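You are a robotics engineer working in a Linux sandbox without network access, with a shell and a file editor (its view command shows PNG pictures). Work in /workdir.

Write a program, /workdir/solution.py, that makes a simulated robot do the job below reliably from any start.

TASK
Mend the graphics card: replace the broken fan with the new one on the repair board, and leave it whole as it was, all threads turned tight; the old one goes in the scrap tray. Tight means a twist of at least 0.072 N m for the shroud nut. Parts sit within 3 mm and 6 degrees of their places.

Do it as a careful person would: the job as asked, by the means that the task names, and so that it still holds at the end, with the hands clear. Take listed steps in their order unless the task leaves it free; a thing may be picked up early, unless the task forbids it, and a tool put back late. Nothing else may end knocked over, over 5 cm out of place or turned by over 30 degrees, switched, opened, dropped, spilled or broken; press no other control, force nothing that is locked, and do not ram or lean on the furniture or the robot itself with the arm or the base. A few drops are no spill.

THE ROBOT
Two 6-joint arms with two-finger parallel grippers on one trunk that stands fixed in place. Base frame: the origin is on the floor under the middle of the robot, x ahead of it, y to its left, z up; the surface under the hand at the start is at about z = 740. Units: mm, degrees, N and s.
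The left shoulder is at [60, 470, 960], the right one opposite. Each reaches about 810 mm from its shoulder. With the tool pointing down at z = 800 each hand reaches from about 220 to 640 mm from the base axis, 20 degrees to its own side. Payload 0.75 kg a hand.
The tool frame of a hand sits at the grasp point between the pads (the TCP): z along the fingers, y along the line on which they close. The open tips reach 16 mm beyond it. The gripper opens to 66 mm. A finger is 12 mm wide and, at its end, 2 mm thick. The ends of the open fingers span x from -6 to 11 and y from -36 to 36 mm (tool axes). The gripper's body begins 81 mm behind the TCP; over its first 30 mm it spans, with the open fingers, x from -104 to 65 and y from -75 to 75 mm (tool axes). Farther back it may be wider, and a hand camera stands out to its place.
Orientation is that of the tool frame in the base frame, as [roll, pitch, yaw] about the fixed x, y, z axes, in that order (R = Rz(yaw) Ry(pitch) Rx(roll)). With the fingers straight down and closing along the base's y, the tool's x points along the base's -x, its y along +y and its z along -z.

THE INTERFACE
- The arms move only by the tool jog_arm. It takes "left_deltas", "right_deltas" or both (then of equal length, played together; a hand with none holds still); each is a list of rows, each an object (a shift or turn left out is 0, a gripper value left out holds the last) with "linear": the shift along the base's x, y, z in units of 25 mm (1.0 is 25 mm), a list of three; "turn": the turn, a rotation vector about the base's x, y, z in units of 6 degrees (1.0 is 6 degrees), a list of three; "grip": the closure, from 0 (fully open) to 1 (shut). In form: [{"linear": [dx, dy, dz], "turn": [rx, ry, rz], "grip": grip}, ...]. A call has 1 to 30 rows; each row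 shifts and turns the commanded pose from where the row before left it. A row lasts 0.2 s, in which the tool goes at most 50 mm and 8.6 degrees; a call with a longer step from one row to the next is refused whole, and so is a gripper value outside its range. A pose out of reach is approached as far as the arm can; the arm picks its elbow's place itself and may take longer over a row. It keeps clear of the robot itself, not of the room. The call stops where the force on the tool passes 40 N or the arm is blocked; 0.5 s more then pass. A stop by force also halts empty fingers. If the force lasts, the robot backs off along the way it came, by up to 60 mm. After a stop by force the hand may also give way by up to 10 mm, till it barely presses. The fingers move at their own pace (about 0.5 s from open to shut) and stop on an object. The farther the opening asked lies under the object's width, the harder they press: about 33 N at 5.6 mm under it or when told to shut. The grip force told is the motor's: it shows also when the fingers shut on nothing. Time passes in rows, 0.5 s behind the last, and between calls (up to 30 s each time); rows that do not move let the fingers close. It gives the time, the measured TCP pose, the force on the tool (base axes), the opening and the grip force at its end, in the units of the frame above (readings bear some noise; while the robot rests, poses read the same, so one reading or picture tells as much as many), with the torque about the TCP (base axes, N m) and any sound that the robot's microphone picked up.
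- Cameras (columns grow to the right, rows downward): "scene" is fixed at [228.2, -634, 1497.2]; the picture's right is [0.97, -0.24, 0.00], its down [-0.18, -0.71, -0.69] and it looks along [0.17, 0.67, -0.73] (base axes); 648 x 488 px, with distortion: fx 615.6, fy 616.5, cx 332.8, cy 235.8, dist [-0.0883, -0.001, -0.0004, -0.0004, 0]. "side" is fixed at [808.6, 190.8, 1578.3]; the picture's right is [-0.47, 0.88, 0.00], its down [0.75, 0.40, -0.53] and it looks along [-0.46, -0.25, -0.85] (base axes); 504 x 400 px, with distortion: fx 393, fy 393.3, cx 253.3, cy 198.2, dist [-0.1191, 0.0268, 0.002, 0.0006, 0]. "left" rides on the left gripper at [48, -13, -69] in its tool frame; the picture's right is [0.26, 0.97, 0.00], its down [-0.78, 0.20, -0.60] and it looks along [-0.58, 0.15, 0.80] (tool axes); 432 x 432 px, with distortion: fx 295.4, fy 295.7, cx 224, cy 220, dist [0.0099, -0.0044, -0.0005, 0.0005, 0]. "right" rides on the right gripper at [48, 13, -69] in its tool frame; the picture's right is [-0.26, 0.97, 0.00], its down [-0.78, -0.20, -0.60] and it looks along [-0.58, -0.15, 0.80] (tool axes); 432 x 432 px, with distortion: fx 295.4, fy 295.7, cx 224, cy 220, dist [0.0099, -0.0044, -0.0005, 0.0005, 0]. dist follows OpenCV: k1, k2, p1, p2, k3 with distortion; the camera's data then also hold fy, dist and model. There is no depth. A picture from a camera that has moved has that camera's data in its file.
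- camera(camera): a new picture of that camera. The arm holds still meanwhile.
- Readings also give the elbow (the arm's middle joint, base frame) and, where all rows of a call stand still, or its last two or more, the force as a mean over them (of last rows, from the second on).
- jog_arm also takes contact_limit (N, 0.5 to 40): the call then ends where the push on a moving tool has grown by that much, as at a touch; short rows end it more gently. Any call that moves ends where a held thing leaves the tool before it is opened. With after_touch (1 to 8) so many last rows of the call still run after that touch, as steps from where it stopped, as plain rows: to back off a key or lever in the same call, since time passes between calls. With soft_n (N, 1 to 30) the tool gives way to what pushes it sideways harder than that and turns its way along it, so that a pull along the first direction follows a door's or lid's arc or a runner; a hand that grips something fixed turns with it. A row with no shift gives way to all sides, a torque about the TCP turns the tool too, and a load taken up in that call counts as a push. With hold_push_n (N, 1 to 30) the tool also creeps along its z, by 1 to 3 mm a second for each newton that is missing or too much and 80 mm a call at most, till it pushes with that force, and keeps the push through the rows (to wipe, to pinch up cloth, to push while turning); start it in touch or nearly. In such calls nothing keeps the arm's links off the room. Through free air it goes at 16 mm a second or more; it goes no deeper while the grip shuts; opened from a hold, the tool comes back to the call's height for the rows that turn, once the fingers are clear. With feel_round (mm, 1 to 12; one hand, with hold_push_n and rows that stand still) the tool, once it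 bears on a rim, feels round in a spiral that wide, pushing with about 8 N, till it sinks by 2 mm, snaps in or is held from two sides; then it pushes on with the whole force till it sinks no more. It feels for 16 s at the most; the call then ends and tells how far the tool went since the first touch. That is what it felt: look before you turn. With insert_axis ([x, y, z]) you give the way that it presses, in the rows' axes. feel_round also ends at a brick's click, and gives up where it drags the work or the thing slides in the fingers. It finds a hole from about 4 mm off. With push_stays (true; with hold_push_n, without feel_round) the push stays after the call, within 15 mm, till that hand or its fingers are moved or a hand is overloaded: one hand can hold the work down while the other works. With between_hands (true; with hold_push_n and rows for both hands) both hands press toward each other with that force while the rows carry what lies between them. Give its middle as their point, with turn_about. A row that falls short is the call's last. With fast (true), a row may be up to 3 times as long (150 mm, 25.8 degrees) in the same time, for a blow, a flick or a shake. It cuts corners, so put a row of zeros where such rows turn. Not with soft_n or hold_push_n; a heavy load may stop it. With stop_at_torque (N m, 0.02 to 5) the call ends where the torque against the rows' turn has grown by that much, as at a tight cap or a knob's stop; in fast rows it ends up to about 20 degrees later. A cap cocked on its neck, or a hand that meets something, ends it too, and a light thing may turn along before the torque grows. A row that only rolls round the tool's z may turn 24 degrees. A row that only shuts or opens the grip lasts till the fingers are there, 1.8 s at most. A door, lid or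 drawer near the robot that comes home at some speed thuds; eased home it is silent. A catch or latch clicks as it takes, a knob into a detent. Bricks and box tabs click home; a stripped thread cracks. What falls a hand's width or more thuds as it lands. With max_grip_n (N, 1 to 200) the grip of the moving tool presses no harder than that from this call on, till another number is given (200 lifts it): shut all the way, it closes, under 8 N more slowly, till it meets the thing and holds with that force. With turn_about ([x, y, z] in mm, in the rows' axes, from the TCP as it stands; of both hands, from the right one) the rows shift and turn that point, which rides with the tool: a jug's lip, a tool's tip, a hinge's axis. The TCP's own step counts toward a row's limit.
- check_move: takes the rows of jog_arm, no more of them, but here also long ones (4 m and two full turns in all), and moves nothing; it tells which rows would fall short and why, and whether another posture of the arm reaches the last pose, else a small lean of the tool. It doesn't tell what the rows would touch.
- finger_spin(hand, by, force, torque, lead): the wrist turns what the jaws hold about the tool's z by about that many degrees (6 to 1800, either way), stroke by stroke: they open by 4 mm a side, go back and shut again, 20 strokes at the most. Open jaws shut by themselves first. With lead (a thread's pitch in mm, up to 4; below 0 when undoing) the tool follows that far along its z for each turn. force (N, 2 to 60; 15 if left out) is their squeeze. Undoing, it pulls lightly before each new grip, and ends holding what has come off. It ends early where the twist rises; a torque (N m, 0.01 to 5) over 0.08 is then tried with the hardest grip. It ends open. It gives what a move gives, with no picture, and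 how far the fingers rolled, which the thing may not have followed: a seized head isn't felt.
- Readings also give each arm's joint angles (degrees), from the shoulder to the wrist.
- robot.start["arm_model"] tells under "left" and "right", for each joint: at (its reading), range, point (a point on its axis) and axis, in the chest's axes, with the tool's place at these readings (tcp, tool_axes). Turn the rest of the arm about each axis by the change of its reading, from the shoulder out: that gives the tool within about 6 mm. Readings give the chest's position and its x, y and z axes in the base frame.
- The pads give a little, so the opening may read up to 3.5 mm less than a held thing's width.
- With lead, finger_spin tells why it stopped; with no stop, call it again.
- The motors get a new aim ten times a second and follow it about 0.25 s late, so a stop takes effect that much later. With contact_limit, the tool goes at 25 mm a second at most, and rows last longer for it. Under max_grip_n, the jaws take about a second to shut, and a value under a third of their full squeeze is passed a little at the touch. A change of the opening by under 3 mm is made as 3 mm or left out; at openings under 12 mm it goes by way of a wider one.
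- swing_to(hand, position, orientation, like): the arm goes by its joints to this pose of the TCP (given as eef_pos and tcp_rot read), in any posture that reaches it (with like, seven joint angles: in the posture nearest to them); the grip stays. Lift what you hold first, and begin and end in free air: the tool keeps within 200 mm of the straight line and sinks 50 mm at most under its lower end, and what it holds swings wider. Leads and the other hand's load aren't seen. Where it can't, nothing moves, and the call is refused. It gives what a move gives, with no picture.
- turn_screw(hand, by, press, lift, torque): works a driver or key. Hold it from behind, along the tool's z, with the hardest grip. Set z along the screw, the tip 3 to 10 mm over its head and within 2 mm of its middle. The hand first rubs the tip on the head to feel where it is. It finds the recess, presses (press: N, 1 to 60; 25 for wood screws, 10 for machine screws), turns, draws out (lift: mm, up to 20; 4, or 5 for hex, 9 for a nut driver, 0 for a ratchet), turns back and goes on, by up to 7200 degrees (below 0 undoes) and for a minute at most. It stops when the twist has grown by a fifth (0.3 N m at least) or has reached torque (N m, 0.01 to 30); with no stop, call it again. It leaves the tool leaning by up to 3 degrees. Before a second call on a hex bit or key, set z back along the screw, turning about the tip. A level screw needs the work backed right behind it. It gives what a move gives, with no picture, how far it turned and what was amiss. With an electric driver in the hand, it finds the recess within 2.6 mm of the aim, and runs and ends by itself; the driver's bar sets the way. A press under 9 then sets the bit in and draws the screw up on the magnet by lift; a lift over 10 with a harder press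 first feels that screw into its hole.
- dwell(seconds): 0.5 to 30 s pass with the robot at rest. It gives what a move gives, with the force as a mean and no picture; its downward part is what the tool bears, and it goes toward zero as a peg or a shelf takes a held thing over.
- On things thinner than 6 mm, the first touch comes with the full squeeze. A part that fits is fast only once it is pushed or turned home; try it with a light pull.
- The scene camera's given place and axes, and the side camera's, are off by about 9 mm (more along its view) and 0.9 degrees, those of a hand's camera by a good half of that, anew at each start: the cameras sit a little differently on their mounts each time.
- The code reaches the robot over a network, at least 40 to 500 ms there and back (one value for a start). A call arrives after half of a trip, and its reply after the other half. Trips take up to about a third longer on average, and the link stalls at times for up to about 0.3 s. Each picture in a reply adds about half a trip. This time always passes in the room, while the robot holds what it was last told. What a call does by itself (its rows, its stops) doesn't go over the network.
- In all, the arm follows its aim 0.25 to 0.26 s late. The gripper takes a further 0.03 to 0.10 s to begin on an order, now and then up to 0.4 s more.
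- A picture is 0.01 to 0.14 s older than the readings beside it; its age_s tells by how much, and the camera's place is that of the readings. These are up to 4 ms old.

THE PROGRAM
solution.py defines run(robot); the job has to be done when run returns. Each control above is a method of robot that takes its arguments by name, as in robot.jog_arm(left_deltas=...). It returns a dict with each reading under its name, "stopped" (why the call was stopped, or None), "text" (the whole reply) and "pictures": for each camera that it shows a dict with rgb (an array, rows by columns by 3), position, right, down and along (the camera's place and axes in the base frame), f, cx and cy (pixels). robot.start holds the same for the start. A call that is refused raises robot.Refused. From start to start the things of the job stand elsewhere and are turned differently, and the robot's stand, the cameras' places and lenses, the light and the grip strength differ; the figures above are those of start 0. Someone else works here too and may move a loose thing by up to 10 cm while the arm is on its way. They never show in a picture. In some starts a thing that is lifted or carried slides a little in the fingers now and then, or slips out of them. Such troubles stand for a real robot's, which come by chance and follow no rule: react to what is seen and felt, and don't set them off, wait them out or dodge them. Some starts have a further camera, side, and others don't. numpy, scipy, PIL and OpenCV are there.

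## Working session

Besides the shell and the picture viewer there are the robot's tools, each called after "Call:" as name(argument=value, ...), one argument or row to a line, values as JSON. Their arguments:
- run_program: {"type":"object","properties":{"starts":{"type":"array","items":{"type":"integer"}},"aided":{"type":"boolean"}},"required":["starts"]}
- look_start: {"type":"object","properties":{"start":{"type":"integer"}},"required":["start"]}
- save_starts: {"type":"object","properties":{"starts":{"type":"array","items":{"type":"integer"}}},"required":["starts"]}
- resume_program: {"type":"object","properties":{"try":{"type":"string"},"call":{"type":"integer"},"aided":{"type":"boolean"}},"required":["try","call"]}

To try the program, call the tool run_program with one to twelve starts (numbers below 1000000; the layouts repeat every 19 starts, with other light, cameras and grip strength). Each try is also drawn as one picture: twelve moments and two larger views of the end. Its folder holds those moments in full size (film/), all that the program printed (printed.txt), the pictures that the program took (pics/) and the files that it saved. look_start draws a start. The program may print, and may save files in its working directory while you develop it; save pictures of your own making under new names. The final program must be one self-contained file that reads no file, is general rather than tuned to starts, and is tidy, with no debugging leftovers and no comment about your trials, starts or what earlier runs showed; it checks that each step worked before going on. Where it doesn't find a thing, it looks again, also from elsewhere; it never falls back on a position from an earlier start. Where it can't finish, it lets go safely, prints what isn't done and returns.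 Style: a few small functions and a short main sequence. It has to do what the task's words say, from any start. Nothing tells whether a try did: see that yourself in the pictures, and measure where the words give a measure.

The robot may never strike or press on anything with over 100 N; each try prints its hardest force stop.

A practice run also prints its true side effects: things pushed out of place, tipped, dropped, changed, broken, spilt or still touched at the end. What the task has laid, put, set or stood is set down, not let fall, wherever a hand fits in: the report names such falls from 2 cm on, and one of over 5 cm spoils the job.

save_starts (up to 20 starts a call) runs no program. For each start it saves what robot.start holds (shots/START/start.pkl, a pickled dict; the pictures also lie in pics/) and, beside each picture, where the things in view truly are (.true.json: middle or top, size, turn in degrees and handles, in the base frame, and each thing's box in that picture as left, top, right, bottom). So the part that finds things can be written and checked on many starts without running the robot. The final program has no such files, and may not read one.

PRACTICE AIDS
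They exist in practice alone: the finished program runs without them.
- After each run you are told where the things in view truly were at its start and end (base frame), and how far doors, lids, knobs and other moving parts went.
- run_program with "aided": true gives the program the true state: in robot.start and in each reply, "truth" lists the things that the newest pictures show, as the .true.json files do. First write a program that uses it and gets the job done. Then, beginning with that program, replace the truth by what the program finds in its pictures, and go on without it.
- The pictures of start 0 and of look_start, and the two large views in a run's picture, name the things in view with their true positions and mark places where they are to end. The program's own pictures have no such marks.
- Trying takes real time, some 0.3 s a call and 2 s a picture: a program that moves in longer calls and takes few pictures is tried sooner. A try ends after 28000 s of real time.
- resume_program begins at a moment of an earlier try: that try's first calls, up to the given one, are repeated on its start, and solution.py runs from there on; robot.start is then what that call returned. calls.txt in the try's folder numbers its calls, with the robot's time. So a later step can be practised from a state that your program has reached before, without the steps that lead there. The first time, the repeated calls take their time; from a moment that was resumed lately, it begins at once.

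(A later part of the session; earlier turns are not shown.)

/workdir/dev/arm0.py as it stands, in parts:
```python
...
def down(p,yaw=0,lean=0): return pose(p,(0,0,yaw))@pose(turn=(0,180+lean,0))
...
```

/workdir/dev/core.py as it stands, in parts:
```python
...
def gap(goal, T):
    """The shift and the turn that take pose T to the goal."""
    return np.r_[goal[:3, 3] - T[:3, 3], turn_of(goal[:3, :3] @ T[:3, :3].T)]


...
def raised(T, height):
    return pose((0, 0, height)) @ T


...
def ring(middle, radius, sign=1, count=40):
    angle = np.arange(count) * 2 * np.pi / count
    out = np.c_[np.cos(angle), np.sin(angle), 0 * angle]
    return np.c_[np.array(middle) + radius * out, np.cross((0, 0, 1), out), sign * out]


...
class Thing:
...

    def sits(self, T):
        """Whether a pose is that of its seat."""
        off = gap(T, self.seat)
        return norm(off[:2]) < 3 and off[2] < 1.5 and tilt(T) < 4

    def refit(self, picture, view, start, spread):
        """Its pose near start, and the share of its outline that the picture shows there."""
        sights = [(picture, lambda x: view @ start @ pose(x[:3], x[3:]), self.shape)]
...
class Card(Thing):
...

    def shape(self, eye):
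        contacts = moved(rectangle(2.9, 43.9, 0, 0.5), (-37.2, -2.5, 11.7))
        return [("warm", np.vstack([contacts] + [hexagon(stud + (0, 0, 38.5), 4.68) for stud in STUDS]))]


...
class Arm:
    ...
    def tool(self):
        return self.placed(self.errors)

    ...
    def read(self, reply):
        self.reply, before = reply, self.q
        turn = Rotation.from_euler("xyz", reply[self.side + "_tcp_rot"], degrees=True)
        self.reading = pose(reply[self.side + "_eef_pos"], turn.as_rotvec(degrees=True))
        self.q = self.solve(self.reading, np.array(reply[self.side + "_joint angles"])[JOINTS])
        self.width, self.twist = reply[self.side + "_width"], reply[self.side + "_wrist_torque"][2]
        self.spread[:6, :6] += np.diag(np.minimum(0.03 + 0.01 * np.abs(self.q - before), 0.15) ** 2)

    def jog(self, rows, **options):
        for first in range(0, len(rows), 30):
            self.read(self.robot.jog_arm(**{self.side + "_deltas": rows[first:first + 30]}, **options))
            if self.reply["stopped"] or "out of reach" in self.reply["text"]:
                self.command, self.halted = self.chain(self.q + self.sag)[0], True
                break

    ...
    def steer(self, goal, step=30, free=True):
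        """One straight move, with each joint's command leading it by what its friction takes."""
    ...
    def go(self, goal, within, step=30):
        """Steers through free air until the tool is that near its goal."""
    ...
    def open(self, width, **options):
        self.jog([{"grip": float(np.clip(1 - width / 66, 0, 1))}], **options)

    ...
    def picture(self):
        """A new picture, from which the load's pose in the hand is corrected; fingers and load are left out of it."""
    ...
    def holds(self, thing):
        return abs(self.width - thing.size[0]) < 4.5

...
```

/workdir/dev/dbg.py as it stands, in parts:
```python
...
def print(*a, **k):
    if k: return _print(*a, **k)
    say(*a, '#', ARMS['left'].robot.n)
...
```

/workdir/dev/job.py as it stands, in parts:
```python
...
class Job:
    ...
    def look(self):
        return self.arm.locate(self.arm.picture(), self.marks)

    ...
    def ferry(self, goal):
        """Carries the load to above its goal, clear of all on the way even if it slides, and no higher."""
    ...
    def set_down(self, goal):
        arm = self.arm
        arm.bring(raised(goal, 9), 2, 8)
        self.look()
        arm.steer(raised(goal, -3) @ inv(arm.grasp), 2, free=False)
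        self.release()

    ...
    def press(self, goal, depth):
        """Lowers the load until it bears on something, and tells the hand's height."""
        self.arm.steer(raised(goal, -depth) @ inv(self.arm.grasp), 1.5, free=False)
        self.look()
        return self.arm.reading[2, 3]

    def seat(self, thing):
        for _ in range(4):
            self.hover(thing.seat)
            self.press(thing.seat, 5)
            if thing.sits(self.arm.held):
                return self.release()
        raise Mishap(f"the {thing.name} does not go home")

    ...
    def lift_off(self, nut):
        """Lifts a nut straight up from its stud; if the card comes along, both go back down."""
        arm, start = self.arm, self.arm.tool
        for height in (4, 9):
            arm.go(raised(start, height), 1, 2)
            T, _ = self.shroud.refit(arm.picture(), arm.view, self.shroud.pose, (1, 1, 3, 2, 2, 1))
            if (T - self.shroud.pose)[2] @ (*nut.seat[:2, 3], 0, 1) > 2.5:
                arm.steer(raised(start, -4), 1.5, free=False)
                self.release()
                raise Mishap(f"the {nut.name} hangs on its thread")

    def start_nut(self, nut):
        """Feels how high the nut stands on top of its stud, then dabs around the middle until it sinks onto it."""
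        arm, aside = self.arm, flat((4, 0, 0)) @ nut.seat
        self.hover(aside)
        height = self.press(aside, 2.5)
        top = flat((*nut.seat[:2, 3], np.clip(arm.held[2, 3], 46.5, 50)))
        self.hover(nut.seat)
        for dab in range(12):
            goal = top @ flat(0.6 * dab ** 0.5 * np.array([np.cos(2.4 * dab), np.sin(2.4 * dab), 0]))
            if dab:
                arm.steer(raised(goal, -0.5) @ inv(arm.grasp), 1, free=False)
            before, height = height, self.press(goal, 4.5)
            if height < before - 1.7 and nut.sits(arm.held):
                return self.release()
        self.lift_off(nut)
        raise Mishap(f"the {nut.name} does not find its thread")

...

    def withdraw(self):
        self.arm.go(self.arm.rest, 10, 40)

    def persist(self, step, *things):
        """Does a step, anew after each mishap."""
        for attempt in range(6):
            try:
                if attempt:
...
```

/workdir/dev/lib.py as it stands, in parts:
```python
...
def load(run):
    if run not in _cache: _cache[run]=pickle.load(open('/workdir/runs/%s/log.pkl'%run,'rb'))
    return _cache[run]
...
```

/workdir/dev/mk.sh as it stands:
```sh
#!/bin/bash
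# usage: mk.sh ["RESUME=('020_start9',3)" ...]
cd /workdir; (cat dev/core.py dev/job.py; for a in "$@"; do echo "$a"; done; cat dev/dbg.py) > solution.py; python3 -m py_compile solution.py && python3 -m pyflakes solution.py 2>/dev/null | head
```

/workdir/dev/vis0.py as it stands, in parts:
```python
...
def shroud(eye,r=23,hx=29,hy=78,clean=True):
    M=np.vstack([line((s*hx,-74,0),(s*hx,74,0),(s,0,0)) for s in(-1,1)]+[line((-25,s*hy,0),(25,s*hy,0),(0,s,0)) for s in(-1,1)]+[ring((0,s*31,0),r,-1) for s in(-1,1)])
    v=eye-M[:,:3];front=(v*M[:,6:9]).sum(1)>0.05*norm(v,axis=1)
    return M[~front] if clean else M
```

```bash
cd /workdir; grep -n "stopped in\|left the fingers\|hangs\|not find" runs/036_start1*/log.txt | grep -v "torque" | cut -c1-220; python3 dev/t42.py 036_start118 418 434 | cut -c1-230; grep -n "# 42[3-9] \|# 43[0-3] " runs/036_start118/log.txt | cut -c1-200
```

```text
runs/036_start100/log.txt:301:the right nut hangs on its thread # 604
runs/036_start100/log.txt:348:  # 698 jog_arm {} ['stopped in row 4 (left hand): the held thing left the tool; the commanded pose is now the measured one']
runs/036_start11/log.txt:240:  # 481 jog_arm {} ['stopped in row 5 (left hand): the held thing left the tool; the commanded pose is now the measured one']
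runs/036_start11/log.txt:301:  # 595 jog_arm {} ['stopped in row 3 (right hand): the held thing left the tool; the commanded pose is now the measured one']
runs/036_start110/log.txt:345:  # 698 jog_arm {} ['stopped in row 4 (left hand): the force on the tool passed its limit at 40 N (the readings are from after the stop); the commanded pose is now the measured one']
runs/036_start110/log.txt:346:the left wrist was stopped: stopped in row 4 (left hand): the force on the tool passed its limit at 40 N (the readings are from after the stop); the commanded pose is now the measured one # 
runs/036_start117/log.txt:249:  # 543 jog_arm {} ['stopped in row 5 (right hand): the held thing left the tool; the commanded pose is now the measured one']
runs/036_start117/log.txt:271:the right nut hangs on its thread # 578
runs/036_start117/log.txt:321:the right nut left the fingers # 680
runs/036_start117/log.txt:421:the left nut does not find its thread # 807
runs/036_start118/log.txt:230:the left nut does not find its thread # 471
418    PIC nut [469.0, 50.0, 758.0] 0 -76.0 [('fan s', [392.0, 72.0, 783.0], 0, -90.0), ('graph', [389.0, 73.0, 777.0], 0, -90.0)]
419 l 3 [6.6 4.4 2.4] [-4.  -1.6  0.3] -> [394.6 141.1 822.1] [-179.6, 3.7, 92.2] F [8.5, -7.1, -4.1] [0.19, 0.08, -0.05] w 14.4 []
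420 l 2 [-0.2 -2.5  2.3] [-0.3 -0.1 -0.2] -> [394.  140.8 822.9] [-179.5, 3.9, 92.3] F [5.3, -4.7, -3.5] [0.16, 0.05, -0.03] w 14.4 []
421    PIC nut [396.0, 143.0, 814.0] 1 167.0 [('fan s', [392.0, 72.0, 783.0], 0, -90.0), ('graph', [389.0, 73.0, 777.0], 0, -90.0)]
422 l 3 [ -2.8   4.4 -15.1] [ 1.4  0.6 -0.1] -> [394.3 140.6 822.2] [179.9, 4.0, 92.0] F [2.0, -1.7, 1.8] [0.06, 0.16, 0.05] w 14.4 []
423 l 2 [ 0.7 -1.3 -0.5] [0.  0.3 0.2] -> [393.3 140.5 821.6] [-179.9, 3.8, 91.9] F [-2.8, 2.3, 1.8] [0.13, 0.08, -0.08] w 14.4 []
424 l 7 [ -0.6   2.7 -10.8] [0.2 0.2 0.3] -> [394.4 139.9 816.2] [179.8, 4.1, 92.2] F [0.7, -0.1, 14.4] [0.3, 0.17, -0.08] w 14.4 []
425    PIC nut [395.0, 144.0, 806.0] 1 166.0 [('fan s', [392.0, 72.0, 782.0], 0, -90.0), ('graph', [389.0, 73.0, 777.0], 0, -90.0)]
426 l 3 [-3.  -3.9 24.6] [-1.5 -1.4 -0.3] -> [389.1 139.1 823.1] [179.8, 4.1, 92.3] F [7.7, -7.2, -4.0] [-0.03, -0.04, 0.01] w 14.4 []
427 l 2 [2.1 0.4 0.4] [-0.3 -0.3 -0. ] -> [389.2 139.5 823.7] [179.7, 4.4, 92.2] F [7.6, -7.4, -2.3] [0.09, 0.12, 0.0] w 14.4 []
428    PIC nut [390.0, 143.0, 814.0] 1 166.0 [('fan s', [392.0, 72.0, 783.0], 0, -90.0), ('graph', [389.0, 73.0, 777.0], 0, -90.0)]
429 l 3 [ -1.3   3.  -14. ] [ 1.1  0.5 -0. ] -> [391.9 139.7 823. ] [179.3, 4.8, 92.2] F [0.3, 0.3, 2.8] [0.09, 0.2, 0.05] w 14.4 []
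430 l 2 [-0.4 -0.9  4.9] [-0.2 -0.4 -0.2] -> [390.6 141.2 821.4] [179.4, 4.5, 92.2] F [4.7, -3.8, 0.0] [0.06, 0.18, 0.05] w 14.4 []
431 l 2 [ 3.5 -4.1  4.6] [-0.6 -0.6 -0. ] -> [391.  139.6 822.7] [179.0, 4.4, 92.1] F [-1.3, 2.0, -2.2] [0.02, 0.1, 0.01] w 14.4 []
432 l 2 [-3.7  4.3 -6.4] [0.4 1.1 0.3] -> [390.6 139.7 822.3] [179.1, 4.4, 92.2] F [3.5, -1.2, 0.4] [-0.03, -0.03, -0.01] w 14.4 []
433 l 8 [ -0.4   0.7 -14.4] [0.3 0.3 0.1] -> [391.4 139.  816.2] [179.1, 4.9, 92.0] F [1.9, -2.5, 6.1] [0.26, 0.08, -0.06] w 14.4 []
434    PIC nut [393.0, 141.0, 803.0] 0 166.0 [('fan s', [392.0, 72.0, 783.0], 0, -90.0), ('graph', [389.0, 73.0, 777.0], 0, -90.0)]
174:pressed left # 424 load [ 4.71 69.3  46.82 -0.31 -0.27  0.03] roll 46.3 w 14.4 z 816.2 F [0.7, -0.1, 14.4] -0.08 [(395, 144, 806, 166, 1), (469, 50, 758, -76, 0)]
175:  held  left nut # 425 0.53 by [-0.13  0.09 -0.03  0.38  0.33  0.  ] [(395, 144, 806, 166, 1), (469, 50, 758, -76, 0)]
176:  locate left # 425 True 64 0.98 1 jump [-0.64  1.05 -0.7   0.13  0.1   0.05]
177:  held  left nut # 428 0.57 by [-0.03 -0.03 -0.06  0.12  0.33  0.  ] [(390, 143, 814, 166, 1), (469, 50, 758, -76, 0)]
178:  locate left # 428 True 65 1.00 1 jump [-0.06  0.04 -0.39  0.06  0.05 -0.04]
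179:pressed left # 433 load [ 0.9  69.16 45.54 -0.46 -0.12 -0.2 ] roll 46.3 w 14.4 z 816.2 F [1.9, -2.5, 6.1] -0.06 [(392, 142, 806, 166, 1), (469, 50, 758, -76, 0)]
```

```bash
cd /workdir; python3 dev/t42.py 036_start117 664 684 | cut -c1-230; grep -n "# 66[3-9] \|# 67[0-9] \|# 68[0-3]" runs/036_start117/log.txt | cut -c1-200
```

```text
664    PIC nut [441.0, 96.0, 758.0] 0 -15.0 [('fan s', [443.0, -28.0, 783.0], 0, -91.0), ('graph', [439.0, -27.0, 777.0], 0, -90.0)]
665 r 4 [ -5.6  -0.8 -46.2] [-1.5  1.6  0.2] -> [442.6 -95.3 833.9] [-179.2, -0.2, -92.4] F [0.3, 1.8, 2.3] [-0.11, 0.19, 0.02] w 28.3 []
666    PIC nut [443.0, -97.0, 803.0] 0 77.0 [('fan s', [443.0, -28.0, 783.0], 0, -91.0), ('graph', [439.0, -27.0, 777.0], 0, -90.0)]
667 r 1 [0. 0. 0.] [0. 0. 0.] -> [442.6 -95.2 833.8] [-179.1, -0.2, -92.4] F [2.0, 1.3, 3.9] [-0.11, 0.2, 0.01] w 28.3 []
668 r 4 [ 2.4  1.9 11.2] [ 0.9 -0.9 -0. ] -> [442.  -95.8 833.1] [-179.3, -0.4, -92.5] F [-3.4, -4.0, -1.2] [0.11, -0.22, 0.04] w 28.3 []
669 r 4 [0. 0. 0.] [  3.2   1.7 -89.8] -> [442.4 -94.8 833.6] [-179.8, 0.7, 178.2] F [-1.6, -2.4, -1.8] [0.06, 0.05, 0.01] w 28.3 []
670 r 6 [ -1.4  -3.2 -29.7] [-0.8  1.   0.4] -> [442.9 -94.5 814.9] [-179.9, 0.5, 178.1] F [1.9, 1.2, 3.5] [-0.14, 0.15, 0.01] w 28.3 []
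671 r 2 [ 1.3  3.4 16.9] [ 1.1 -1.4  0.3] -> [442.3 -95.  812.8] [-179.9, 0.5, 178.4] F [6.7, 5.9, -4.6] [0.17, -0.15, 0.02] w 28.3 []
672 r 1 [0. 0. 0.] [0. 0. 0.] -> [442.3 -95.  812.8] [-179.9, 0.5, 178.4] F [7.3, 6.6, -1.2] [0.12, -0.05, -0.01] w 14.2 []
673 r 5 [ -2.   -1.9 -13.1] [-0.7  1.2  0. ] -> [442.3 -95.  812.8] [180.0, 0.6, 178.4] F [3.2, 2.9, 1.0] [-0.18, -0.14, 0.01] w 14.2 []
674 r 4 [0. 0. 0.] [-1.9 -1.  89. ] -> [ 443.1 -102.3  812.5] [-180.0, -1.0, -94.2] F [-3.3, -5.0, 5.3] [0.14, -0.19, -0.12] w 12.0 []
675 r 4 [ 4.8 -3.4 19.7] [ 0.4 -0.7 -1.6] -> [ 442.4 -102.7  813.7] [179.8, -1.2, -94.4] F [3.7, 3.8, -7.2] [0.12, -0.27, -0.01] w 12.0 []
676 r 3 [ 0.5 -0.3  0.8] [ 0.1 -0.1  0.1] -> [ 442.9 -102.2  818.4] [-180.0, -1.1, -94.2] F [-0.5, 0.6, -5.2] [0.15, -0.19, 0.02] w 11.2 []
677    PIC nut [444.0, -96.0, 809.0] 2 85.0 [('fan s', [443.0, -28.0, 783.0], 0, -91.0), ('graph', [439.0, -27.0, 777.0], 0, -90.0)]
678 r 3 [-0.1 -0.2  5. ] [ 0.1  0.2 -0.2] -> [ 443.  -102.   822.9] [-180.0, -1.1, -94.2] F [-0.7, -0.2, -5.2] [0.13, -0.16, 0.01] w 11.2 []
679    PIC nut [444.0, -95.0, 814.0] 2 85.0 [('fan s', [443.0, -28.0, 783.0], 0, -91.0), ('graph', [439.0, -27.0, 777.0], 0, -90.0)]
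680 r 3 [-2.7 -2.1  5.5] [ 0.5 -0.4  0. ] -> [ 442.8 -101.7  831.8] [-179.4, -0.1, -94.2] F [11.0, 10.4, -2.8] [-0.19, 0.16, 0.0] w 11.0 []
681 r 1 [0. 0. 0.] [0. 0. 0.] -> [ 442.6 -101.9  831.8] [-179.4, -0.1, -94.2] F [8.0, 7.0, -3.5] [0.03, 0.05, -0.03] w 25.1 []
682 r 3 [ 1.2  2.1 14.9] [ 0.3 -0.4  0.1] -> [ 442.6 -101.8  843.1] [-179.5, -0.2, -94.2] F [0.6, 0.7, -5.6] [0.11, -0.19, -0.02] w 25.1 []
683 r 1 [0. 0. 0.] [-0.1 -0.1  1.8] -> [ 443.1 -102.   844.6] [-179.2, -0.3, -92.7] F [4.5, 4.3, -4.5] [-0.06, -0.05, 0.02] w 25.1 []
684 r 1 [0. 0. 0.] [0. 0. 0.] -> [ 443.1 -101.9  844.6] [-179.3, -0.3, -92.3] F [3.1, 3.2, -4.5] [0.02, -0.08, 0.03] w 65.8 []
315:  locate right # 664 True 101 0.94 1 jump [-0.14 -0.13  0.13 -0.01 -0.01  0.08]
316:  locate right # 666 True 90 0.94 1 jump [ 0.34 -0.33 -0.   -0.    0.02  0.01]
317:rolled right # 674 tool [  0.68 -75.68  64.9 ] roll -41.5 w 12.0 z 812.5 F [-3.3, -5.0, 5.3] -0.12 [(441, 96, 758, -15, 0), (444, -97, 803, 78, 0)]
318:  held  right nut # 677 0.03 by [-0.01 -0.1  -0.06  0.17 -0.01 -0.  ] [(441, 96, 758, -15, 0), (444, -96, 809, 85, 2)]
319:  held  right nut # 679 0.03 by [ 0.    0.05  0.03 -0.09  0.   -0.  ] [(441, 96, 758, -15, 0), (444, -95, 814, 85, 2)]
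321:the right nut left the fingers # 680
```

```bash
cd /workdir; cat dev/lib.py | head -30; python3 - <<'E'
exec(open('/workdir/dev/lib.py').read())
LOG,STATE=load('036_start118')
for n in (433,434,435,436):
    name,k,r=LOG[n]; print(n,name,list(r.keys())); print(r['text'][:900]); 
    if name=='camera': print({a:b for a,b in r['pictures'][k['camera']].items() if a!='rgb'})
E
grep -h "^rolled" runs/033*/log.txt | awk '{for(i=1;i<=NF;i++) if($i=="w") print $(i+1)}' | sort -n | uniq -c
```

```text
import pickle, sys, os
exec(open('/workdir/dev/core.py').read())
np.set_printoptions(precision=2, suppress=True, linewidth=200)
_cache={}
def load(run):
    if run not in _cache: _cache[run]=pickle.load(open('/workdir/runs/%s/log.pkl'%run,'rb'))
    return _cache[run]
def shot(run,n):
    LOG,STATE=load(run); s=[x for x in STATE if x['n']==n][0]
    p=Picture(LOG[n][2]['pictures'][s['side']])
    for b in finger_bodies(s['width']): p.hide(inv(s['mount']),b)
    p.s=s; p.T=s.get('located',s['tool']); p.view=inv(p.T@s['mount']); p.truth=LOG[n][2].get('truth'); p.name='%s/%d'%(run[:3],n)
    return p
def rect(p,view,z,x0,x1,y0,y1,sc=8,grid=10):
    xs=np.arange(x0,x1,1/sc); ys=np.arange(y1,y0,-1/sc); X,Y=np.meshgrid(xs,ys)
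    px=p.project(carry(view,np.c_[X.ravel(),Y.ravel(),np.full(X.size,z)])).astype(np.float32).reshape(*X.shape,2)
    im=cv2.remap(p.rgb,px[...,0],px[...,1],cv2.INTER_CUBIC); im=(255*(im/255.)**0.7).astype(np.uint8); o=im.copy()
    if grid:
        for x in range(int(np.ceil(x0/grid))*grid,int(x1),grid):
            cv2.line(o,(int((x-x0)*sc),0),(int((x-x0)*sc),o.shape[0]),(255,0,255),1); cv2.putText(im,str(x),(int((x-x0)*sc)+2,12),0,0.4,(255,0,255))
        for y in range(int(np.ceil(y0/grid))*grid,int(y1),grid):
            cv2.line(o,(0,int((y1-y)*sc)),(o.shape[1],int((y1-y)*sc)),(255,0,255),1); cv2.putText(im,str(y),(2,int((y1-y)*sc)-2),0,0.4,(255,0,255))
    return cv2.addWeighted(im,0.65,o,0.35,0)
def overlay(p,items,sc=3,reach=2.5,gamma=0.7):
    im=cv2.resize((255*(p.rgb/255.)**gamma).astype(np.uint8),None,fx=sc,fy=sc,interpolation=cv2.INTER_CUBIC)
    for view,shape in items:
        f=p.match(view,shape,reach); m=p.miss(view,f); px=p.project(carry(view,f[:,:3]))
        for (u,v),e in zip((px+0.5)*sc-0.5,m):
            cv2.circle(im,(int(round(u)),int(round(v))),1 if sc<3 else 2,(0,255,0) if abs(e)<1 else (255,0,0) if np.isnan(e) else (255,255,0),-1)
    cv2.putText(im,getattr(p,'name',''),(4,14),0,0.5,(255,0,255))
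433 jog_arm ['stopped', 'text', 'time', 'left_eef_pos', 'left_tcp_rot', 'left_ft_force', 'left_wrist_torque', 'left_width', 'left_grasp_force', 'left_joint angles', 'left_elbow', 'right_eef_pos', 'right_tcp_rot', 'right_ft_force', 'right_wrist_torque', 'right_width', 'right_grasp_force', 'right_joint angles', 'right_elbow', "left joints allow a turn about the tool's z of", 'chest position', 'chest axes', 'truth', 'pictures']
time: 582.5
left_eef_pos: [391.4, 139.0, 816.2]
left_tcp_rot: [179.1, 4.9, 92.0]
left_ft_force: [1.9, -2.5, 6.1]
left_wrist_torque: [0.26, 0.08, -0.06]
left_width: 14.4
left_grasp_force: 24.9
left_joint angles: [43.8, 31.3, 0.0, 93.2, 3.5, 51.4, -46.3]
left_elbow: [209.1, 327.1, 1185.0]
right_eef_pos: [415.9, -283.0, 952.0]
right_tcp_rot: [178.8, -2.9, -90.6]
right_ft_force: [7.3, 4.3, -0.5]
right_wrist_torque: [0.04, -0.17, 0.05]
right_width: 65.9
right_grasp_force: 0.0
right_joint angles: [28.7, 12.7, 0.0, 94.5, -2.0, 75.4, -60.2]
right_elbow: [169.0, -411.0, 1240.2]
left joints allow a turn about the tool's z of: [130.0, -220.0]
chest position: [-0.1, 0.0, 960.0]
chest axes: [[1.0, 0.0, 0.0001], [0.0, 1.0, 0.0], [-0.0001, 0.0, 1.0]]
434 camera ['stopped', 'text', 'taken', 'truth', 'pictures']
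taken
{'position': array([375.9, 190.9, 878.5]), 'right': array([ 0.96,  0.29, -0.01]), 'down': array([ 0.22, -0.71,  0.66]), 'along': array([ 0.19, -0.64, -0.75]), 'f': 295.4, 'cx': 224.0, 'cy': 220.0, 'fy': 295.7, 'dist': array([ 0.01, -0.  , -0.  ,  0.  ,  0.  ]), 'model': 'radial', 'age_s': 0.042}
435 jog_arm ['stopped', 'text', 'time', 'left_eef_pos', 'left_tcp_rot', 'left_ft_force', 'left_wrist_torque', 'left_width', 'left_grasp_force', 'left_joint angles', 'left_elbow', 'right_eef_pos', 'right_tcp_rot', 'right_ft_force', 'right_wrist_torque', 'right_width', 'right_grasp_force', 'right_joint angles', 'right_elbow', "left joints allow a turn about the tool's z of", 'chest position', 'chest axes', 'truth', 'pictures']
time: 584.5
left_eef_pos: [390.5, 139.9, 818.0]
left_tcp_rot: [179.2, 5.5, 92.0]
left_ft_force: [8.1, -5.9, -4.6]
left_wrist_torque: [0.15, 0.15, -0.01]
left_width: 14.4
left_grasp_force: 25.1
left_joint angles: [43.5, 30.8, 0.0, 93.9, 4.2, 51.0, -47.0]
left_elbow: [208.0, 328.9, 1187.0]
right_eef_pos: [415.9, -283.0, 952.0]
right_tcp_rot: [178.8, -2.9, -90.6]
right_ft_force: [6.1, 3.9, -0.5]
right_wrist_torque: [0.1, -0.13, -0.01]
right_width: 65.9
right_grasp_force: 0.0
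right_joint angles: [28.7, 12.7, 0.0, 94.5, -2.0, 75.4, -60.2]
right_elbow: [169.0, -411.0, 1240.2]
left joints allow a turn about the tool's z of: [120.0, -220.0]
chest position: [0.0, 0.0, 960.0]
chest axes: [[1.0, 0.0, 0.0], [0.0, 1.0, 0.0], [0.0, 0.0, 1.0]]
436 jog_arm ['stopped', 'text', 'time', 'left_eef_pos', 'left_tcp_rot', 'left_ft_force', 'left_wrist_torque', 'left_width', 'left_grasp_force', 'left_joint angles', 'left_elbow', 'right_eef_pos', 'right_tcp_rot', 'right_ft_force', 'right_wrist_torque', 'right_width', 'right_grasp_force', 'right_joint angles', 'right_elbow', "left joints allow a turn about the tool's z of", 'chest position', 'chest axes', 'truth', 'pictures']
time: 586.0
left_eef_pos: [391.1, 140.8, 816.5]
left_tcp_rot: [179.0, 5.3, 92.0]
left_ft_force: [-1.3, 2.5, 9.0]
left_wrist_torque: [0.16, 0.19, 0.01]
left_width: 14.4
left_grasp_force: 25.1
left_joint angles: [43.6, 30.9, 0.0, 94.0, 3.8, 50.6, -46.8]
left_elbow: [208.8, 329.0, 1187.0]
right_eef_pos: [415.9, -283.0, 952.0]
right_tcp_rot: [178.8, -2.9, -90.6]
right_ft_force: [6.2, 3.3, -0.9]
right_wrist_torque: [0.06, -0.11, 0.01]
right_width: 65.9
right_grasp_force: 0.1
right_joint angles: [28.7, 12.7, 0.0, 94.5, -2.0, 75.4, -60.2]
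right_elbow: [169.0, -411.0, 1240.2]
left joints allow a turn about the tool's z of: [120.0, -220.0]
chest position: [-0.2, 0.0, 960.0]
chest axes: [[1.0, 0.0, 0.0002], [0.0, 1.0, 0.0], [-0.0002, 0.0, 1.0]]
      7 14.0
     10 14.1
    136 14.2
     69 14.3
    117 14.4
     50 14.5
     21 14.6
      2 14.7
```

```bash
cd /workdir; cp dev/core.py dev/core_v6.py; cp dev/job.py dev/job_v6.py; python3 - <<'E'
import re
c=open('dev/core.py').read(); j=open('dev/job.py').read()
def rep(s,a,b):
    assert s.count(a)==1,(s.count(a),a); return s.replace(a,b)
c=rep(c,'''    def shape(self, eye):
        foot = ring((0, 0, 0), 6.35)
''','''    def sits(self, T):
        off = gap(T, self.seat)
        return norm(off[:2]) < 4.5 and off[2] < 3

    def shape(self, eye):
        foot = ring((0, 0, 0), 6.35)
''')
j=rep(j,'''        self.arm.steer(raised(goal, -depth) @ inv(self.arm.grasp), 1.5, free=False)
        self.look()
''','''        self.arm.steer(raised(goal, -depth) @ inv(self.arm.grasp), 1.5, free=False)
        self.arm.jog([{}, {}])
        self.look()
''')
j=rep(j,'''        """Lifts a nut straight up from its stud; if the card comes along, both go back down."""
        arm, start = self.arm, self.arm.tool
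        for height in (4, 9):
            arm.go(raised(start, height), 1, 2)
            T, _ = self.shroud.refit(arm.picture(), arm.view, self.shroud.pose, (1, 1, 3, 2, 2, 1))
            if (T - self.shroud.pose)[2] @ (*nut.seat[:2, 3], 0, 1) > 2.5:
''','''        """Lifts a nut straight up from its stud; if it holds back or the card comes along, it goes back down."""
        arm, start = self.arm, self.arm.tool
        for height in (4, 7, 10):
            arm.steer(raised(start, height), 2, free=False)
            T, _ = self.shroud.refit(arm.picture(), arm.view, self.shroud.pose, (1, 1, 3, 2, 2, 1))
            lifted = (T - self.shroud.pose)[2] @ (*nut.seat[:2, 3], 0, 1)
            if lifted > 2.5 or arm.tool[2, 3] < start[2, 3] + height - 6 or not arm.holds(nut):
''')
j=rep(j,'''        height = self.press(aside, 2.5)
''','''        heights = [self.press(aside, 2.5)]
''')
j=rep(j,'''            before, height = height, self.press(goal, 4.5)
            if height < before - 1.7 and nut.sits(arm.held):
''','''            heights.append(self.press(goal, 4.5))
            if heights[-1] < max(heights[-3:]) - 1.7 and nut.sits(arm.held):
''')
j=rep(j,'''    def withdraw(self):
        self.arm.go(self.arm.rest, 10, 40)
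''','''    def withdraw(self):
        """Takes the arm to its rest; what it still holds goes back to where it was taken."""
        if self.arm.load:
            self.ferry(self.arm.load.pose)
            self.set_down(self.arm.load.pose)
        self.arm.go(self.arm.rest, 10, 40)
''')
open('dev/core.py','w').write(c); open('dev/job.py','w').write(j)
E
dev/mk.sh; sed -n 340,356p dev/core.py
```

```text
            plan = cv2.remap(picture.layers[layer], pixels.astype(np.float32).reshape(*xs.shape, 2), None, 1)
            slope = np.array(np.gradient(cv2.GaussianBlur(plan, (0, 0), 1.3))[::-1])
            slope *= picture.shows(pixels).reshape(xs.shape) / (norm(slope, axis=0) + 3)
            for score, yaw in zip(scores, yaws):
                turned = flat(yaw=yaw)
                columns, rows, _ = np.round(carry(turned, outline[:, :3]) + 85).astype(int).T
                for part, out in zip(slope, carry(turned, outline[:, 6:]).T):
                    kernel = np.zeros((171, 171), np.float32)
                    np.add.at(kernel, (rows, columns), -out)
                    score += cv2.filter2D(part, -1, kernel, borderType=cv2.BORDER_CONSTANT)
        best = scores.max(0)
        for _ in range(4):
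            cell = np.unravel_index(best.argmax(), best.shape)
            yield flat((xs[cell], ys[cell], level), wrapped(yaws[scores[:, cell[0], cell[1]].argmax()], self.symmetry))
            best[np.hypot(xs - xs[cell], ys - ys[cell]) < self.size[0] / 2] = 0
```

Call:
run_program(
  starts=[200,201,202,203,204,205,206,207,208,209,210,211],
  aided=true,
)

```text
start 200: the program ran to its end; ended at 952 s after 634 calls; force stops 0; side effects: none; picture: runs/037_start200/film.png
truly, at the start (base frame, mm): fan shroud middle [393.0, 22.0, 783.0], turned -90.0 degrees; fan middle [453.0, 255.0, 754.0], turned -89.0 degrees; fan middle [393.0, -9.0, 780.0], turned -90.0 degrees; shroud nut middle [393.0, 91.0, 799.0], turned -90.0 degrees; shroud nut middle [393.0, -47.0, 799.0], turned -90.0 degrees; broken fan middle [393.0, 53.0, 780.0], turned -90.0 degrees; scrap tray top [453.0, -213.0, 752.0], turned -90.0 degrees; graphics card middle [389.0, 23.0, 777.0], turned -90.0 degrees; repair board middle [413.0, 22.0, 752.0], turned -90.0 degrees; scrap tray middle [453.0, -213.0, 760.0], turned -90.0 degrees; graphics card leaflet middle [739.0, -71.0, 873.0], turned -89.0 degrees
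truly, at the end (base frame, mm): fan shroud middle [393.0, 21.0, 783.0], turned -90.0 degrees; fan middle [394.0, 52.0, 780.0], turned -90.0 degrees; fan middle [393.0, -10.0, 780.0], turned -90.0 degrees; shroud nut middle [393.0, 90.0, 799.0], turned 168.0 degrees; shroud nut middle [393.0, -48.0, 799.0], turned -129.0 degrees; broken fan middle [457.0, -211.0, 758.0], turned -90.0 degrees; scrap tray top [453.0, -213.0, 752.0], turned -90.0 degrees; scrap tray middle [453.0, -213.0, 760.0], turned -90.0 degrees; graphics card middle [389.0, 22.0, 777.0], turned -90.0 degrees; repair board middle [413.0, 22.0, 752.0], turned -90.0 degrees; graphics card leaflet middle [739.0, -71.0, 873.0], turned -89.0 degrees

start 201: the program ran to its end; ended at 997 s after 597 calls; force stops 0; side effects: none; picture: runs/037_start201/film.png
truly, at the start (base frame, mm): fan shroud middle [293.0, -28.0, 783.0], turned -90.0 degrees; fan middle [336.0, 174.0, 754.0], turned -84.0 degrees; fan middle [293.0, -59.0, 780.0], turned -90.0 degrees; shroud nut middle [293.0, 41.0, 799.0], turned -90.0 degrees; shroud nut middle [293.0, -97.0, 799.0], turned -90.0 degrees; broken fan middle [293.0, 3.0, 780.0], turned -90.0 degrees; scrap tray top [353.0, -263.0, 752.0], turned -90.0 degrees; graphics card middle [289.0, -27.0, 777.0], turned -90.0 degrees; repair board middle [313.0, -28.0, 752.0], turned -90.0 degrees; scrap tray middle [353.0, -263.0, 760.0], turned -90.0 degrees; graphics card leaflet middle [613.0, -99.0, 873.0], turned -85.0 degrees
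truly, at the end (base frame, mm): fan shroud middle [293.0, -28.0, 783.0], turned -90.0 degrees; fan middle [293.0, 2.0, 780.0], turned -90.0 degrees; fan middle [293.0, -60.0, 780.0], turned -90.0 degrees; shroud nut middle [293.0, 41.0, 799.0], turned -167.0 degrees; shroud nut middle [293.0, -97.0, 799.0], turned -120.0 degrees; broken fan middle [355.0, -262.0, 758.0], turned -90.0 degrees; scrap tray top [353.0, -263.0, 752.0], turned -90.0 degrees; scrap tray middle [353.0, -263.0, 760.0], turned -90.0 degrees; graphics card middle [289.0, -27.0, 777.0], turned -90.0 degrees; repair board middle [313.0, -28.0, 752.0], turned -90.0 degrees; graphics card leaflet middle [613.0, -99.0, 873.0], turned -85.0 degrees; yellow plug middle [462.0, -727.0, 745.0], turned -90.0 degrees

start 202: the program ran to its end; ended at 856 s after 599 calls; force stops 0; side effects: none; picture: runs/037_start202/film.png
truly, at the start (base frame, mm): fan shroud middle [393.0, -28.0, 783.0], turned -90.0 degrees; fan middle [330.0, 203.0, 754.0], turned 46.0 degrees; fan middle [393.0, -59.0, 780.0], turned -90.0 degrees; shroud nut middle [393.0, 41.0, 799.0], turned -90.0 degrees; shroud nut middle [393.0, -97.0, 799.0], turned -90.0 degrees; broken fan middle [393.0, 3.0, 780.0], turned -90.0 degrees; scrap tray top [453.0, -263.0, 752.0], turned -90.0 degrees; graphics card middle [389.0, -27.0, 777.0], turned -90.0 degrees; scrap tray middle [453.0, -263.0, 760.0], turned -90.0 degrees; repair board middle [413.0, -28.0, 752.0], turned -90.0 degrees; graphics card leaflet middle [725.0, 27.0, 873.0], turned -86.0 degrees
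truly, at the end (base frame, mm): fan shroud middle [394.0, -27.0, 783.0], turned -90.0 degrees; fan middle [394.0, 3.0, 780.0], turned 90.0 degrees; fan middle [393.0, -59.0, 780.0], turned -90.0 degrees; shroud nut middle [393.0, 41.0, 799.0], turned -169.0 degrees; shroud nut middle [393.0, -97.0, 799.0], turned -111.0 degrees; broken fan middle [453.0, -261.0, 758.0], turned -90.0 degrees; scrap tray top [453.0, -263.0, 752.0], turned -90.0 degrees; scrap tray middle [453.0, -263.0, 760.0], turned -90.0 degrees; graphics card middle [389.0, -27.0, 777.0], turned -90.0 degrees; repair board middle [413.0, -28.0, 752.0], turned -90.0 degrees; graphics card leaflet middle [725.0, 27.0, 873.0], turned -86.0 degrees

start 203: the program ran to its end; ended at 1089 s after 629 calls; force stops 0; side effects: none; picture: runs/037_start203/film.png
truly, at the start (base frame, mm): fan shroud middle [393.0, -78.0, 783.0], turned -90.0 degrees; fan middle [460.0, 139.0, 754.0], turned 105.0 degrees; fan middle [393.0, -109.0, 780.0], turned -90.0 degrees; shroud nut middle [393.0, -9.0, 799.0], turned -90.0 degrees; shroud nut middle [393.0, -147.0, 799.0], turned -90.0 degrees; broken fan middle [393.0, -47.0, 780.0], turned -90.0 degrees; scrap tray top [453.0, -313.0, 752.0], turned -90.0 degrees; graphics card middle [389.0, -77.0, 777.0], turned -90.0 degrees; repair board middle [413.0, -78.0, 752.0], turned -90.0 degrees; scrap tray middle [453.0, -313.0, 760.0], turned -90.0 degrees
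truly, at the end (base frame, mm): fan shroud middle [394.0, -78.0, 783.0], turned -90.0 degrees; fan middle [394.0, -48.0, 780.0], turned 90.0 degrees; fan middle [394.0, -110.0, 780.0], turned -90.0 degrees; shroud nut middle [393.0, -9.0, 799.0], turned -108.0 degrees; shroud nut middle [393.0, -147.0, 799.0], turned -87.0 degrees; broken fan middle [459.0, -308.0, 758.0], turned -90.0 degrees; scrap tray top [453.0, -313.0, 752.0], turned -90.0 degrees; scrap tray middle [453.0, -313.0, 760.0], turned -90.0 degrees; graphics card middle [389.0, -77.0, 777.0], turned -90.0 degrees; repair board middle [413.0, -78.0, 752.0], turned -90.0 degrees; yellow plug middle [563.0, -777.0, 745.0], turned -90.0 degrees
the right nut is not where it was # 497

start 204: the program ran to its end; ended at 1073 s after 761 calls; force stops 0; side effects: none; picture: runs/037_start204/film.png
truly, at the start (base frame, mm): fan shroud middle [393.0, 22.0, 783.0], turned -90.0 degrees; fan middle [312.0, 219.0, 754.0], turned -142.0 degrees; fan middle [393.0, -9.0, 780.0], turned -90.0 degrees; shroud nut middle [393.0, 91.0, 799.0], turned -90.0 degrees; shroud nut middle [393.0, -47.0, 799.0], turned -90.0 degrees; broken fan middle [393.0, 53.0, 780.0], turned -90.0 degrees; scrap tray top [453.0, -213.0, 752.0], turned -90.0 degrees; graphics card middle [389.0, 23.0, 777.0], turned -90.0 degrees; repair board middle [413.0, 22.0, 752.0], turned -90.0 degrees; scrap tray middle [453.0, -213.0, 760.0], turned -90.0 degrees
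truly, at the end (base frame, mm): fan shroud middle [393.0, 22.0, 783.0], turned -90.0 degrees; fan middle [394.0, 52.0, 780.0], turned -180.0 degrees; fan middle [394.0, -10.0, 780.0], turned -90.0 degrees; shroud nut middle [393.0, 91.0, 799.0], turned 43.0 degrees; shroud nut middle [393.0, -47.0, 799.0], turned -111.0 degrees; broken fan middle [454.0, -211.0, 758.0], turned -90.0 degrees; scrap tray top [453.0, -213.0, 752.0], turned -90.0 degrees; scrap tray middle [453.0, -213.0, 760.0], turned -90.0 degrees; graphics card middle [389.0, 23.0, 777.0], turned -90.0 degrees; repair board middle [413.0, 22.0, 752.0], turned -90.0 degrees; yellow plug middle [562.0, -677.0, 745.0], turned -90.0 degrees
the scrap tray is not where it was # 311
the left nut is not where it was # 459

start 205: the program ran to its end; ended at 1043 s after 616 calls; force stops 0; side effects: none; picture: runs/037_start205/film.png
truly, at the start (base frame, mm): fan shroud middle [343.0, 22.0, 783.0], turned -90.0 degrees; fan middle [379.0, 263.0, 754.0], turned -80.0 degrees; fan middle [343.0, -9.0, 780.0], turned -90.0 degrees; shroud nut middle [343.0, 91.0, 799.0], turned -90.0 degrees; shroud nut middle [343.0, -47.0, 799.0], turned -90.0 degrees; broken fan middle [343.0, 53.0, 780.0], turned -90.0 degrees; scrap tray top [403.0, -213.0, 752.0], turned -90.0 degrees; scrap tray middle [403.0, -213.0, 760.0], turned -90.0 degrees; graphics card middle [339.0, 23.0, 777.0], turned -90.0 degrees; repair board middle [363.0, 22.0, 752.0], turned -90.0 degrees; graphics card leaflet middle [651.0, 148.0, 873.0], turned -85.0 degrees
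truly, at the end (base frame, mm): fan shroud middle [342.0, 23.0, 783.0], turned -90.0 degrees; fan middle [342.0, 53.0, 780.0], turned -90.0 degrees; fan middle [343.0, -9.0, 780.0], turned -90.0 degrees; shroud nut middle [343.0, 91.0, 799.0], turned 176.0 degrees; shroud nut middle [343.0, -47.0, 799.0], turned -114.0 degrees; broken fan middle [404.0, -211.0, 758.0], turned -90.0 degrees; scrap tray top [403.0, -213.0, 752.0], turned -90.0 degrees; scrap tray middle [403.0, -213.0, 760.0], turned -90.0 degrees; graphics card leaflet middle [651.0, 148.0, 873.0], turned -85.0 degrees; graphics card middle [339.0, 23.0, 777.0], turned -90.0 degrees; repair board middle [363.0, 22.0, 752.0], turned -90.0 degrees; yellow plug middle [512.0, -677.0, 745.0], turned -90.0 degrees

start 206: the program ran to its end; ended at 1203 s after 847 calls; force stops 0; side effects: none; picture: runs/037_start206/film.png
truly, at the start (base frame, mm): fan shroud middle [393.0, -28.0, 783.0], turned -90.0 degrees; fan middle [324.0, 187.0, 754.0], turned -175.0 degrees; fan middle [393.0, -59.0, 780.0], turned -90.0 degrees; shroud nut middle [393.0, 41.0, 799.0], turned -90.0 degrees; shroud nut middle [393.0, -97.0, 799.0], turned -90.0 degrees; broken fan middle [393.0, 3.0, 780.0], turned -90.0 degrees; scrap tray top [453.0, -263.0, 752.0], turned -90.0 degrees; scrap tray middle [453.0, -263.0, 760.0], turned -90.0 degrees; graphics card middle [389.0, -27.0, 777.0], turned -90.0 degrees; repair board middle [413.0, -28.0, 752.0], turned -90.0 degrees
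truly, at the end (base frame, mm): fan shroud middle [394.0, -28.0, 783.0], turned -90.0 degrees; fan middle [394.0, 2.0, 780.0], turned 180.0 degrees; fan middle [393.0, -59.0, 780.0], turned -90.0 degrees; shroud nut middle [393.0, 41.0, 799.0], turned 156.0 degrees; shroud nut middle [393.0, -97.0, 799.0], turned -113.0 degrees; broken fan middle [456.0, -262.0, 758.0], turned -89.0 degrees; scrap tray top [453.0, -263.0, 752.0], turned -90.0 degrees; scrap tray middle [453.0, -263.0, 760.0], turned -90.0 degrees; graphics card middle [389.0, -27.0, 777.0], turned -90.0 degrees; repair board middle [413.0, -28.0, 752.0], turned -90.0 degrees; yellow plug middle [563.0, -727.0, 745.0], turned -90.0 degrees
the left nut is not where it was # 374
the left nut does not find its thread # 465
the left nut does not find its thread # 575

start 207: the program ran to its end; ended at 1000 s after 597 calls; force stops 0; side effects: none; picture: runs/037_start207/film.png
truly, at the start (base frame, mm): fan shroud middle [343.0, 22.0, 783.0], turned -90.0 degrees; fan middle [297.0, 249.0, 754.0], turned 96.0 degrees; fan middle [343.0, -9.0, 780.0], turned -90.0 degrees; shroud nut middle [343.0, 91.0, 799.0], turned -90.0 degrees; shroud nut middle [343.0, -47.0, 799.0], turned -90.0 degrees; broken fan middle [343.0, 53.0, 780.0], turned -90.0 degrees; scrap tray top [403.0, -213.0, 752.0], turned -90.0 degrees; graphics card middle [339.0, 23.0, 777.0], turned -90.0 degrees; scrap tray middle [403.0, -213.0, 760.0], turned -90.0 degrees; repair board middle [363.0, 22.0, 752.0], turned -90.0 degrees; graphics card leaflet middle [650.0, -80.0, 873.0], turned -87.0 degrees
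truly, at the end (base frame, mm): fan shroud middle [344.0, 23.0, 783.0], turned -90.0 degrees; fan middle [344.0, 54.0, 780.0], turned 90.0 degrees; fan middle [343.0, -9.0, 780.0], turned -90.0 degrees; shroud nut middle [343.0, 91.0, 799.0], turned 173.0 degrees; shroud nut middle [344.0, -47.0, 799.0], turned -112.0 degrees; broken fan middle [402.0, -214.0, 758.0], turned -90.0 degrees; scrap tray top [403.0, -213.0, 752.0], turned -90.0 degrees; scrap tray middle [403.0, -213.0, 760.0], turned -90.0 degrees; graphics card leaflet middle [650.0, -80.0, 873.0], turned -87.0 degrees; graphics card middle [339.0, 23.0, 777.0], turned -90.0 degrees; repair board middle [363.0, 22.0, 752.0], turned -90.0 degrees; yellow plug middle [512.0, -677.0, 745.0], turned -90.0 degrees

start 208: the program ran to its end; ended at 1201 s after 634 calls; force stops 0; side effects: none; picture: runs/037_start208/film.png
truly, at the start (base frame, mm): fan shroud middle [393.0, 72.0, 783.0], turned -90.0 degrees; fan middle [398.0, 269.0, 754.0], turned -97.0 degrees; fan middle [393.0, 41.0, 780.0], turned -90.0 degrees; shroud nut middle [393.0, 141.0, 799.0], turned -90.0 degrees; shroud nut middle [393.0, 3.0, 799.0], turned -90.0 degrees; broken fan middle [393.0, 103.0, 780.0], turned -90.0 degrees; scrap tray top [453.0, -163.0, 752.0], turned -90.0 degrees; graphics card middle [389.0, 73.0, 777.0], turned -90.0 degrees; scrap tray middle [453.0, -163.0, 760.0], turned -90.0 degrees; repair board middle [413.0, 72.0, 752.0], turned -90.0 degrees; graphics card leaflet middle [697.0, 120.0, 873.0], turned -86.0 degrees
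truly, at the end (base frame, mm): fan shroud middle [391.0, 73.0, 783.0], turned -90.0 degrees; fan middle [392.0, 104.0, 780.0], turned -90.0 degrees; fan middle [392.0, 42.0, 780.0], turned -90.0 degrees; shroud nut middle [392.0, 142.0, 799.0], turned 156.0 degrees; shroud nut middle [392.0, 4.0, 799.0], turned -171.0 degrees; broken fan middle [452.0, -164.0, 758.0], turned -90.0 degrees; scrap tray top [453.0, -163.0, 752.0], turned -90.0 degrees; scrap tray middle [453.0, -163.0, 760.0], turned -90.0 degrees; graphics card middle [388.0, 74.0, 777.0], turned -90.0 degrees; repair board middle [413.0, 72.0, 752.0], turned -90.0 degrees; graphics card leaflet middle [697.0, 120.0, 873.0], turned -86.0 degrees

start 209: the program ran to its end; ended at 922 s after 637 calls; force stops 0; side effects: none; picture: runs/037_start209/film.png
truly, at the start (base frame, mm): fan shroud middle [443.0, -28.0, 783.0], turned -90.0 degrees; fan middle [350.0, 172.0, 754.0], turned 0.0 degrees; fan middle [443.0, -59.0, 780.0], turned -90.0 degrees; shroud nut middle [443.0, 41.0, 799.0], turned -90.0 degrees; shroud nut middle [443.0, -97.0, 799.0], turned -90.0 degrees; broken fan middle [443.0, 3.0, 780.0], turned -90.0 degrees; scrap tray top [503.0, -263.0, 752.0], turned -90.0 degrees; scrap tray middle [503.0, -263.0, 760.0], turned -90.0 degrees; graphics card middle [439.0, -27.0, 777.0], turned -90.0 degrees; repair board middle [463.0, -28.0, 752.0], turned -90.0 degrees
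truly, at the end (base frame, mm): fan shroud middle [443.0, -27.0, 783.0], turned -90.0 degrees; fan middle [442.0, 4.0, 780.0], turned 0.0 degrees; fan middle [443.0, -59.0, 780.0], turned -90.0 degrees; shroud nut middle [443.0, 42.0, 799.0], turned 155.0 degrees; shroud nut middle [443.0, -96.0, 799.0], turned -91.0 degrees; broken fan middle [506.0, -261.0, 758.0], turned -89.0 degrees; scrap tray top [503.0, -262.0, 752.0], turned -90.0 degrees; scrap tray middle [503.0, -262.0, 760.0], turned -90.0 degrees; graphics card middle [439.0, -26.0, 777.0], turned -90.0 degrees; repair board middle [463.0, -27.0, 752.0], turned -90.0 degrees; graphics card leaflet middle [744.0, 26.0, 873.0], turned -86.0 degrees; yellow plug middle [612.0, -727.0, 745.0], turned -90.0 degrees

start 210: the program ran to its end; ended at 841 s after 580 calls; force stops 0; side effects: none; picture: runs/037_start210/film.png
truly, at the start (base frame, mm): fan shroud middle [393.0, -28.0, 783.0], turned -90.0 degrees; fan middle [314.0, 160.0, 754.0], turned 169.0 degrees; fan middle [393.0, -59.0, 780.0], turned -90.0 degrees; shroud nut middle [393.0, 41.0, 799.0], turned -90.0 degrees; shroud nut middle [393.0, -97.0, 799.0], turned -90.0 degrees; broken fan middle [393.0, 3.0, 780.0], turned -90.0 degrees; scrap tray top [453.0, -263.0, 752.0], turned -90.0 degrees; graphics card middle [389.0, -27.0, 777.0], turned -90.0 degrees; repair board middle [413.0, -28.0, 752.0], turned -90.0 degrees; scrap tray middle [453.0, -263.0, 760.0], turned -90.0 degrees
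truly, at the end (base frame, mm): fan shroud middle [393.0, -27.0, 783.0], turned -90.0 degrees; fan middle [393.0, 3.0, 780.0], turned 180.0 degrees; fan middle [393.0, -59.0, 780.0], turned -90.0 degrees; shroud nut middle [393.0, 41.0, 799.0], turned 165.0 degrees; shroud nut middle [393.0, -97.0, 799.0], turned -113.0 degrees; broken fan middle [454.0, -264.0, 758.0], turned -90.0 degrees; scrap tray top [453.0, -263.0, 752.0], turned -90.0 degrees; scrap tray middle [453.0, -263.0, 760.0], turned -90.0 degrees; graphics card middle [389.0, -27.0, 777.0], turned -90.0 degrees; repair board middle [413.0, -28.0, 752.0], turned -90.0 degrees; yellow plug middle [562.0, -727.0, 745.0], turned -90.0 degrees

start 211: the program ran to its end; ended at 914 s after 645 calls; force stops 0; side effects: none; picture: runs/037_start211/film.png
truly, at the start (base frame, mm): fan shroud middle [343.0, -128.0, 783.0], turned -90.0 degrees; fan middle [296.0, 137.0, 754.0], turned -26.0 degrees; fan middle [343.0, -159.0, 780.0], turned -90.0 degrees; shroud nut middle [343.0, -59.0, 799.0], turned -90.0 degrees; shroud nut middle [343.0, -197.0, 799.0], turned -90.0 degrees; broken fan middle [343.0, -97.0, 780.0], turned -90.0 degrees; scrap tray top [403.0, -363.0, 752.0], turned -90.0 degrees; graphics card middle [339.0, -127.0, 777.0], turned -90.0 degrees; repair board middle [363.0, -128.0, 752.0], turned -90.0 degrees; scrap tray middle [403.0, -363.0, 760.0], turned -90.0 degrees; graphics card leaflet middle [658.0, -157.0, 873.0], turned -86.0 degrees
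truly, at the end (base frame, mm): fan shroud middle [343.0, -129.0, 783.0], turned -90.0 degrees; fan middle [344.0, -98.0, 780.0], turned 0.0 degrees; fan middle [343.0, -160.0, 780.0], turned -90.0 degrees; shroud nut middle [343.0, -59.0, 799.0], turned -117.0 degrees; shroud nut middle [343.0, -197.0, 799.0], turned -117.0 degrees; broken fan middle [403.0, -364.0, 758.0], turned -90.0 degrees; scrap tray top [403.0, -363.0, 752.0], turned -90.0 degrees; scrap tray middle [403.0, -363.0, 760.0], turned -90.0 degrees; graphics card middle [339.0, -127.0, 777.0], turned -90.0 degrees; repair board middle [363.0, -128.0, 752.0], turned -90.0 degrees; yellow plug middle [512.0, -827.0, 745.0], turned -90.0 degrees; graphics card leaflet middle [658.0, -157.0, 873.0], turned -86.0 degrees
```

```bash
cd /workdir; cp dev/core.py dev/core_v7.py; cp dev/job.py dev/job_v7.py; cp solution.py dev/fallback_037.py; cat dev/t27.py; python3 dev/t27.py 037 | cut -c1-220; cat runs/037_start200/printed.txt | head; ls runs/037_start200 | grep -v "^n0"
```

```text
import re,glob,sys
for f in sorted(glob.glob('runs/%s*/log.txt'%sys.argv[1])):
    L=open(f).read().split('\n'); on=False; seq=[]
    for i,l in enumerate(L):
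        if l.startswith('STEP'):
            if on: print(f[14:17],name,' | '.join(seq[-5:]))
            on='tighten' in l; seq=[]; name=l.split()[3] if on else ''
        m=re.match(r'rolled (\w+) # (\d+) tool \[(.*?)\] roll (\S+) w (\S+) F \[(.*?)\] (\S+) (.*)',l)
        if on and m:
            t=eval(m.group(8)); t=sorted(t,key=lambda v:-v[1]); 
            t=[v for v in t if v[2]>790]; y=(t[0] if name=='left' else t[-1])[3] if t else None
            s=re.search(r'stopped in row (\d+)',L[i-1]) if L[i-1].startswith('  # '+m.group(2)) else None
            seq.append('r%s %s T%s n%s'%(m.group(4),'S'+s.group(1) if s else '--',m.group(7),y))
calls.txt
film
film.png
gos.pkl
log.pkl
log.txt
pics
printed.txt
snap.pkl
solution.py
```

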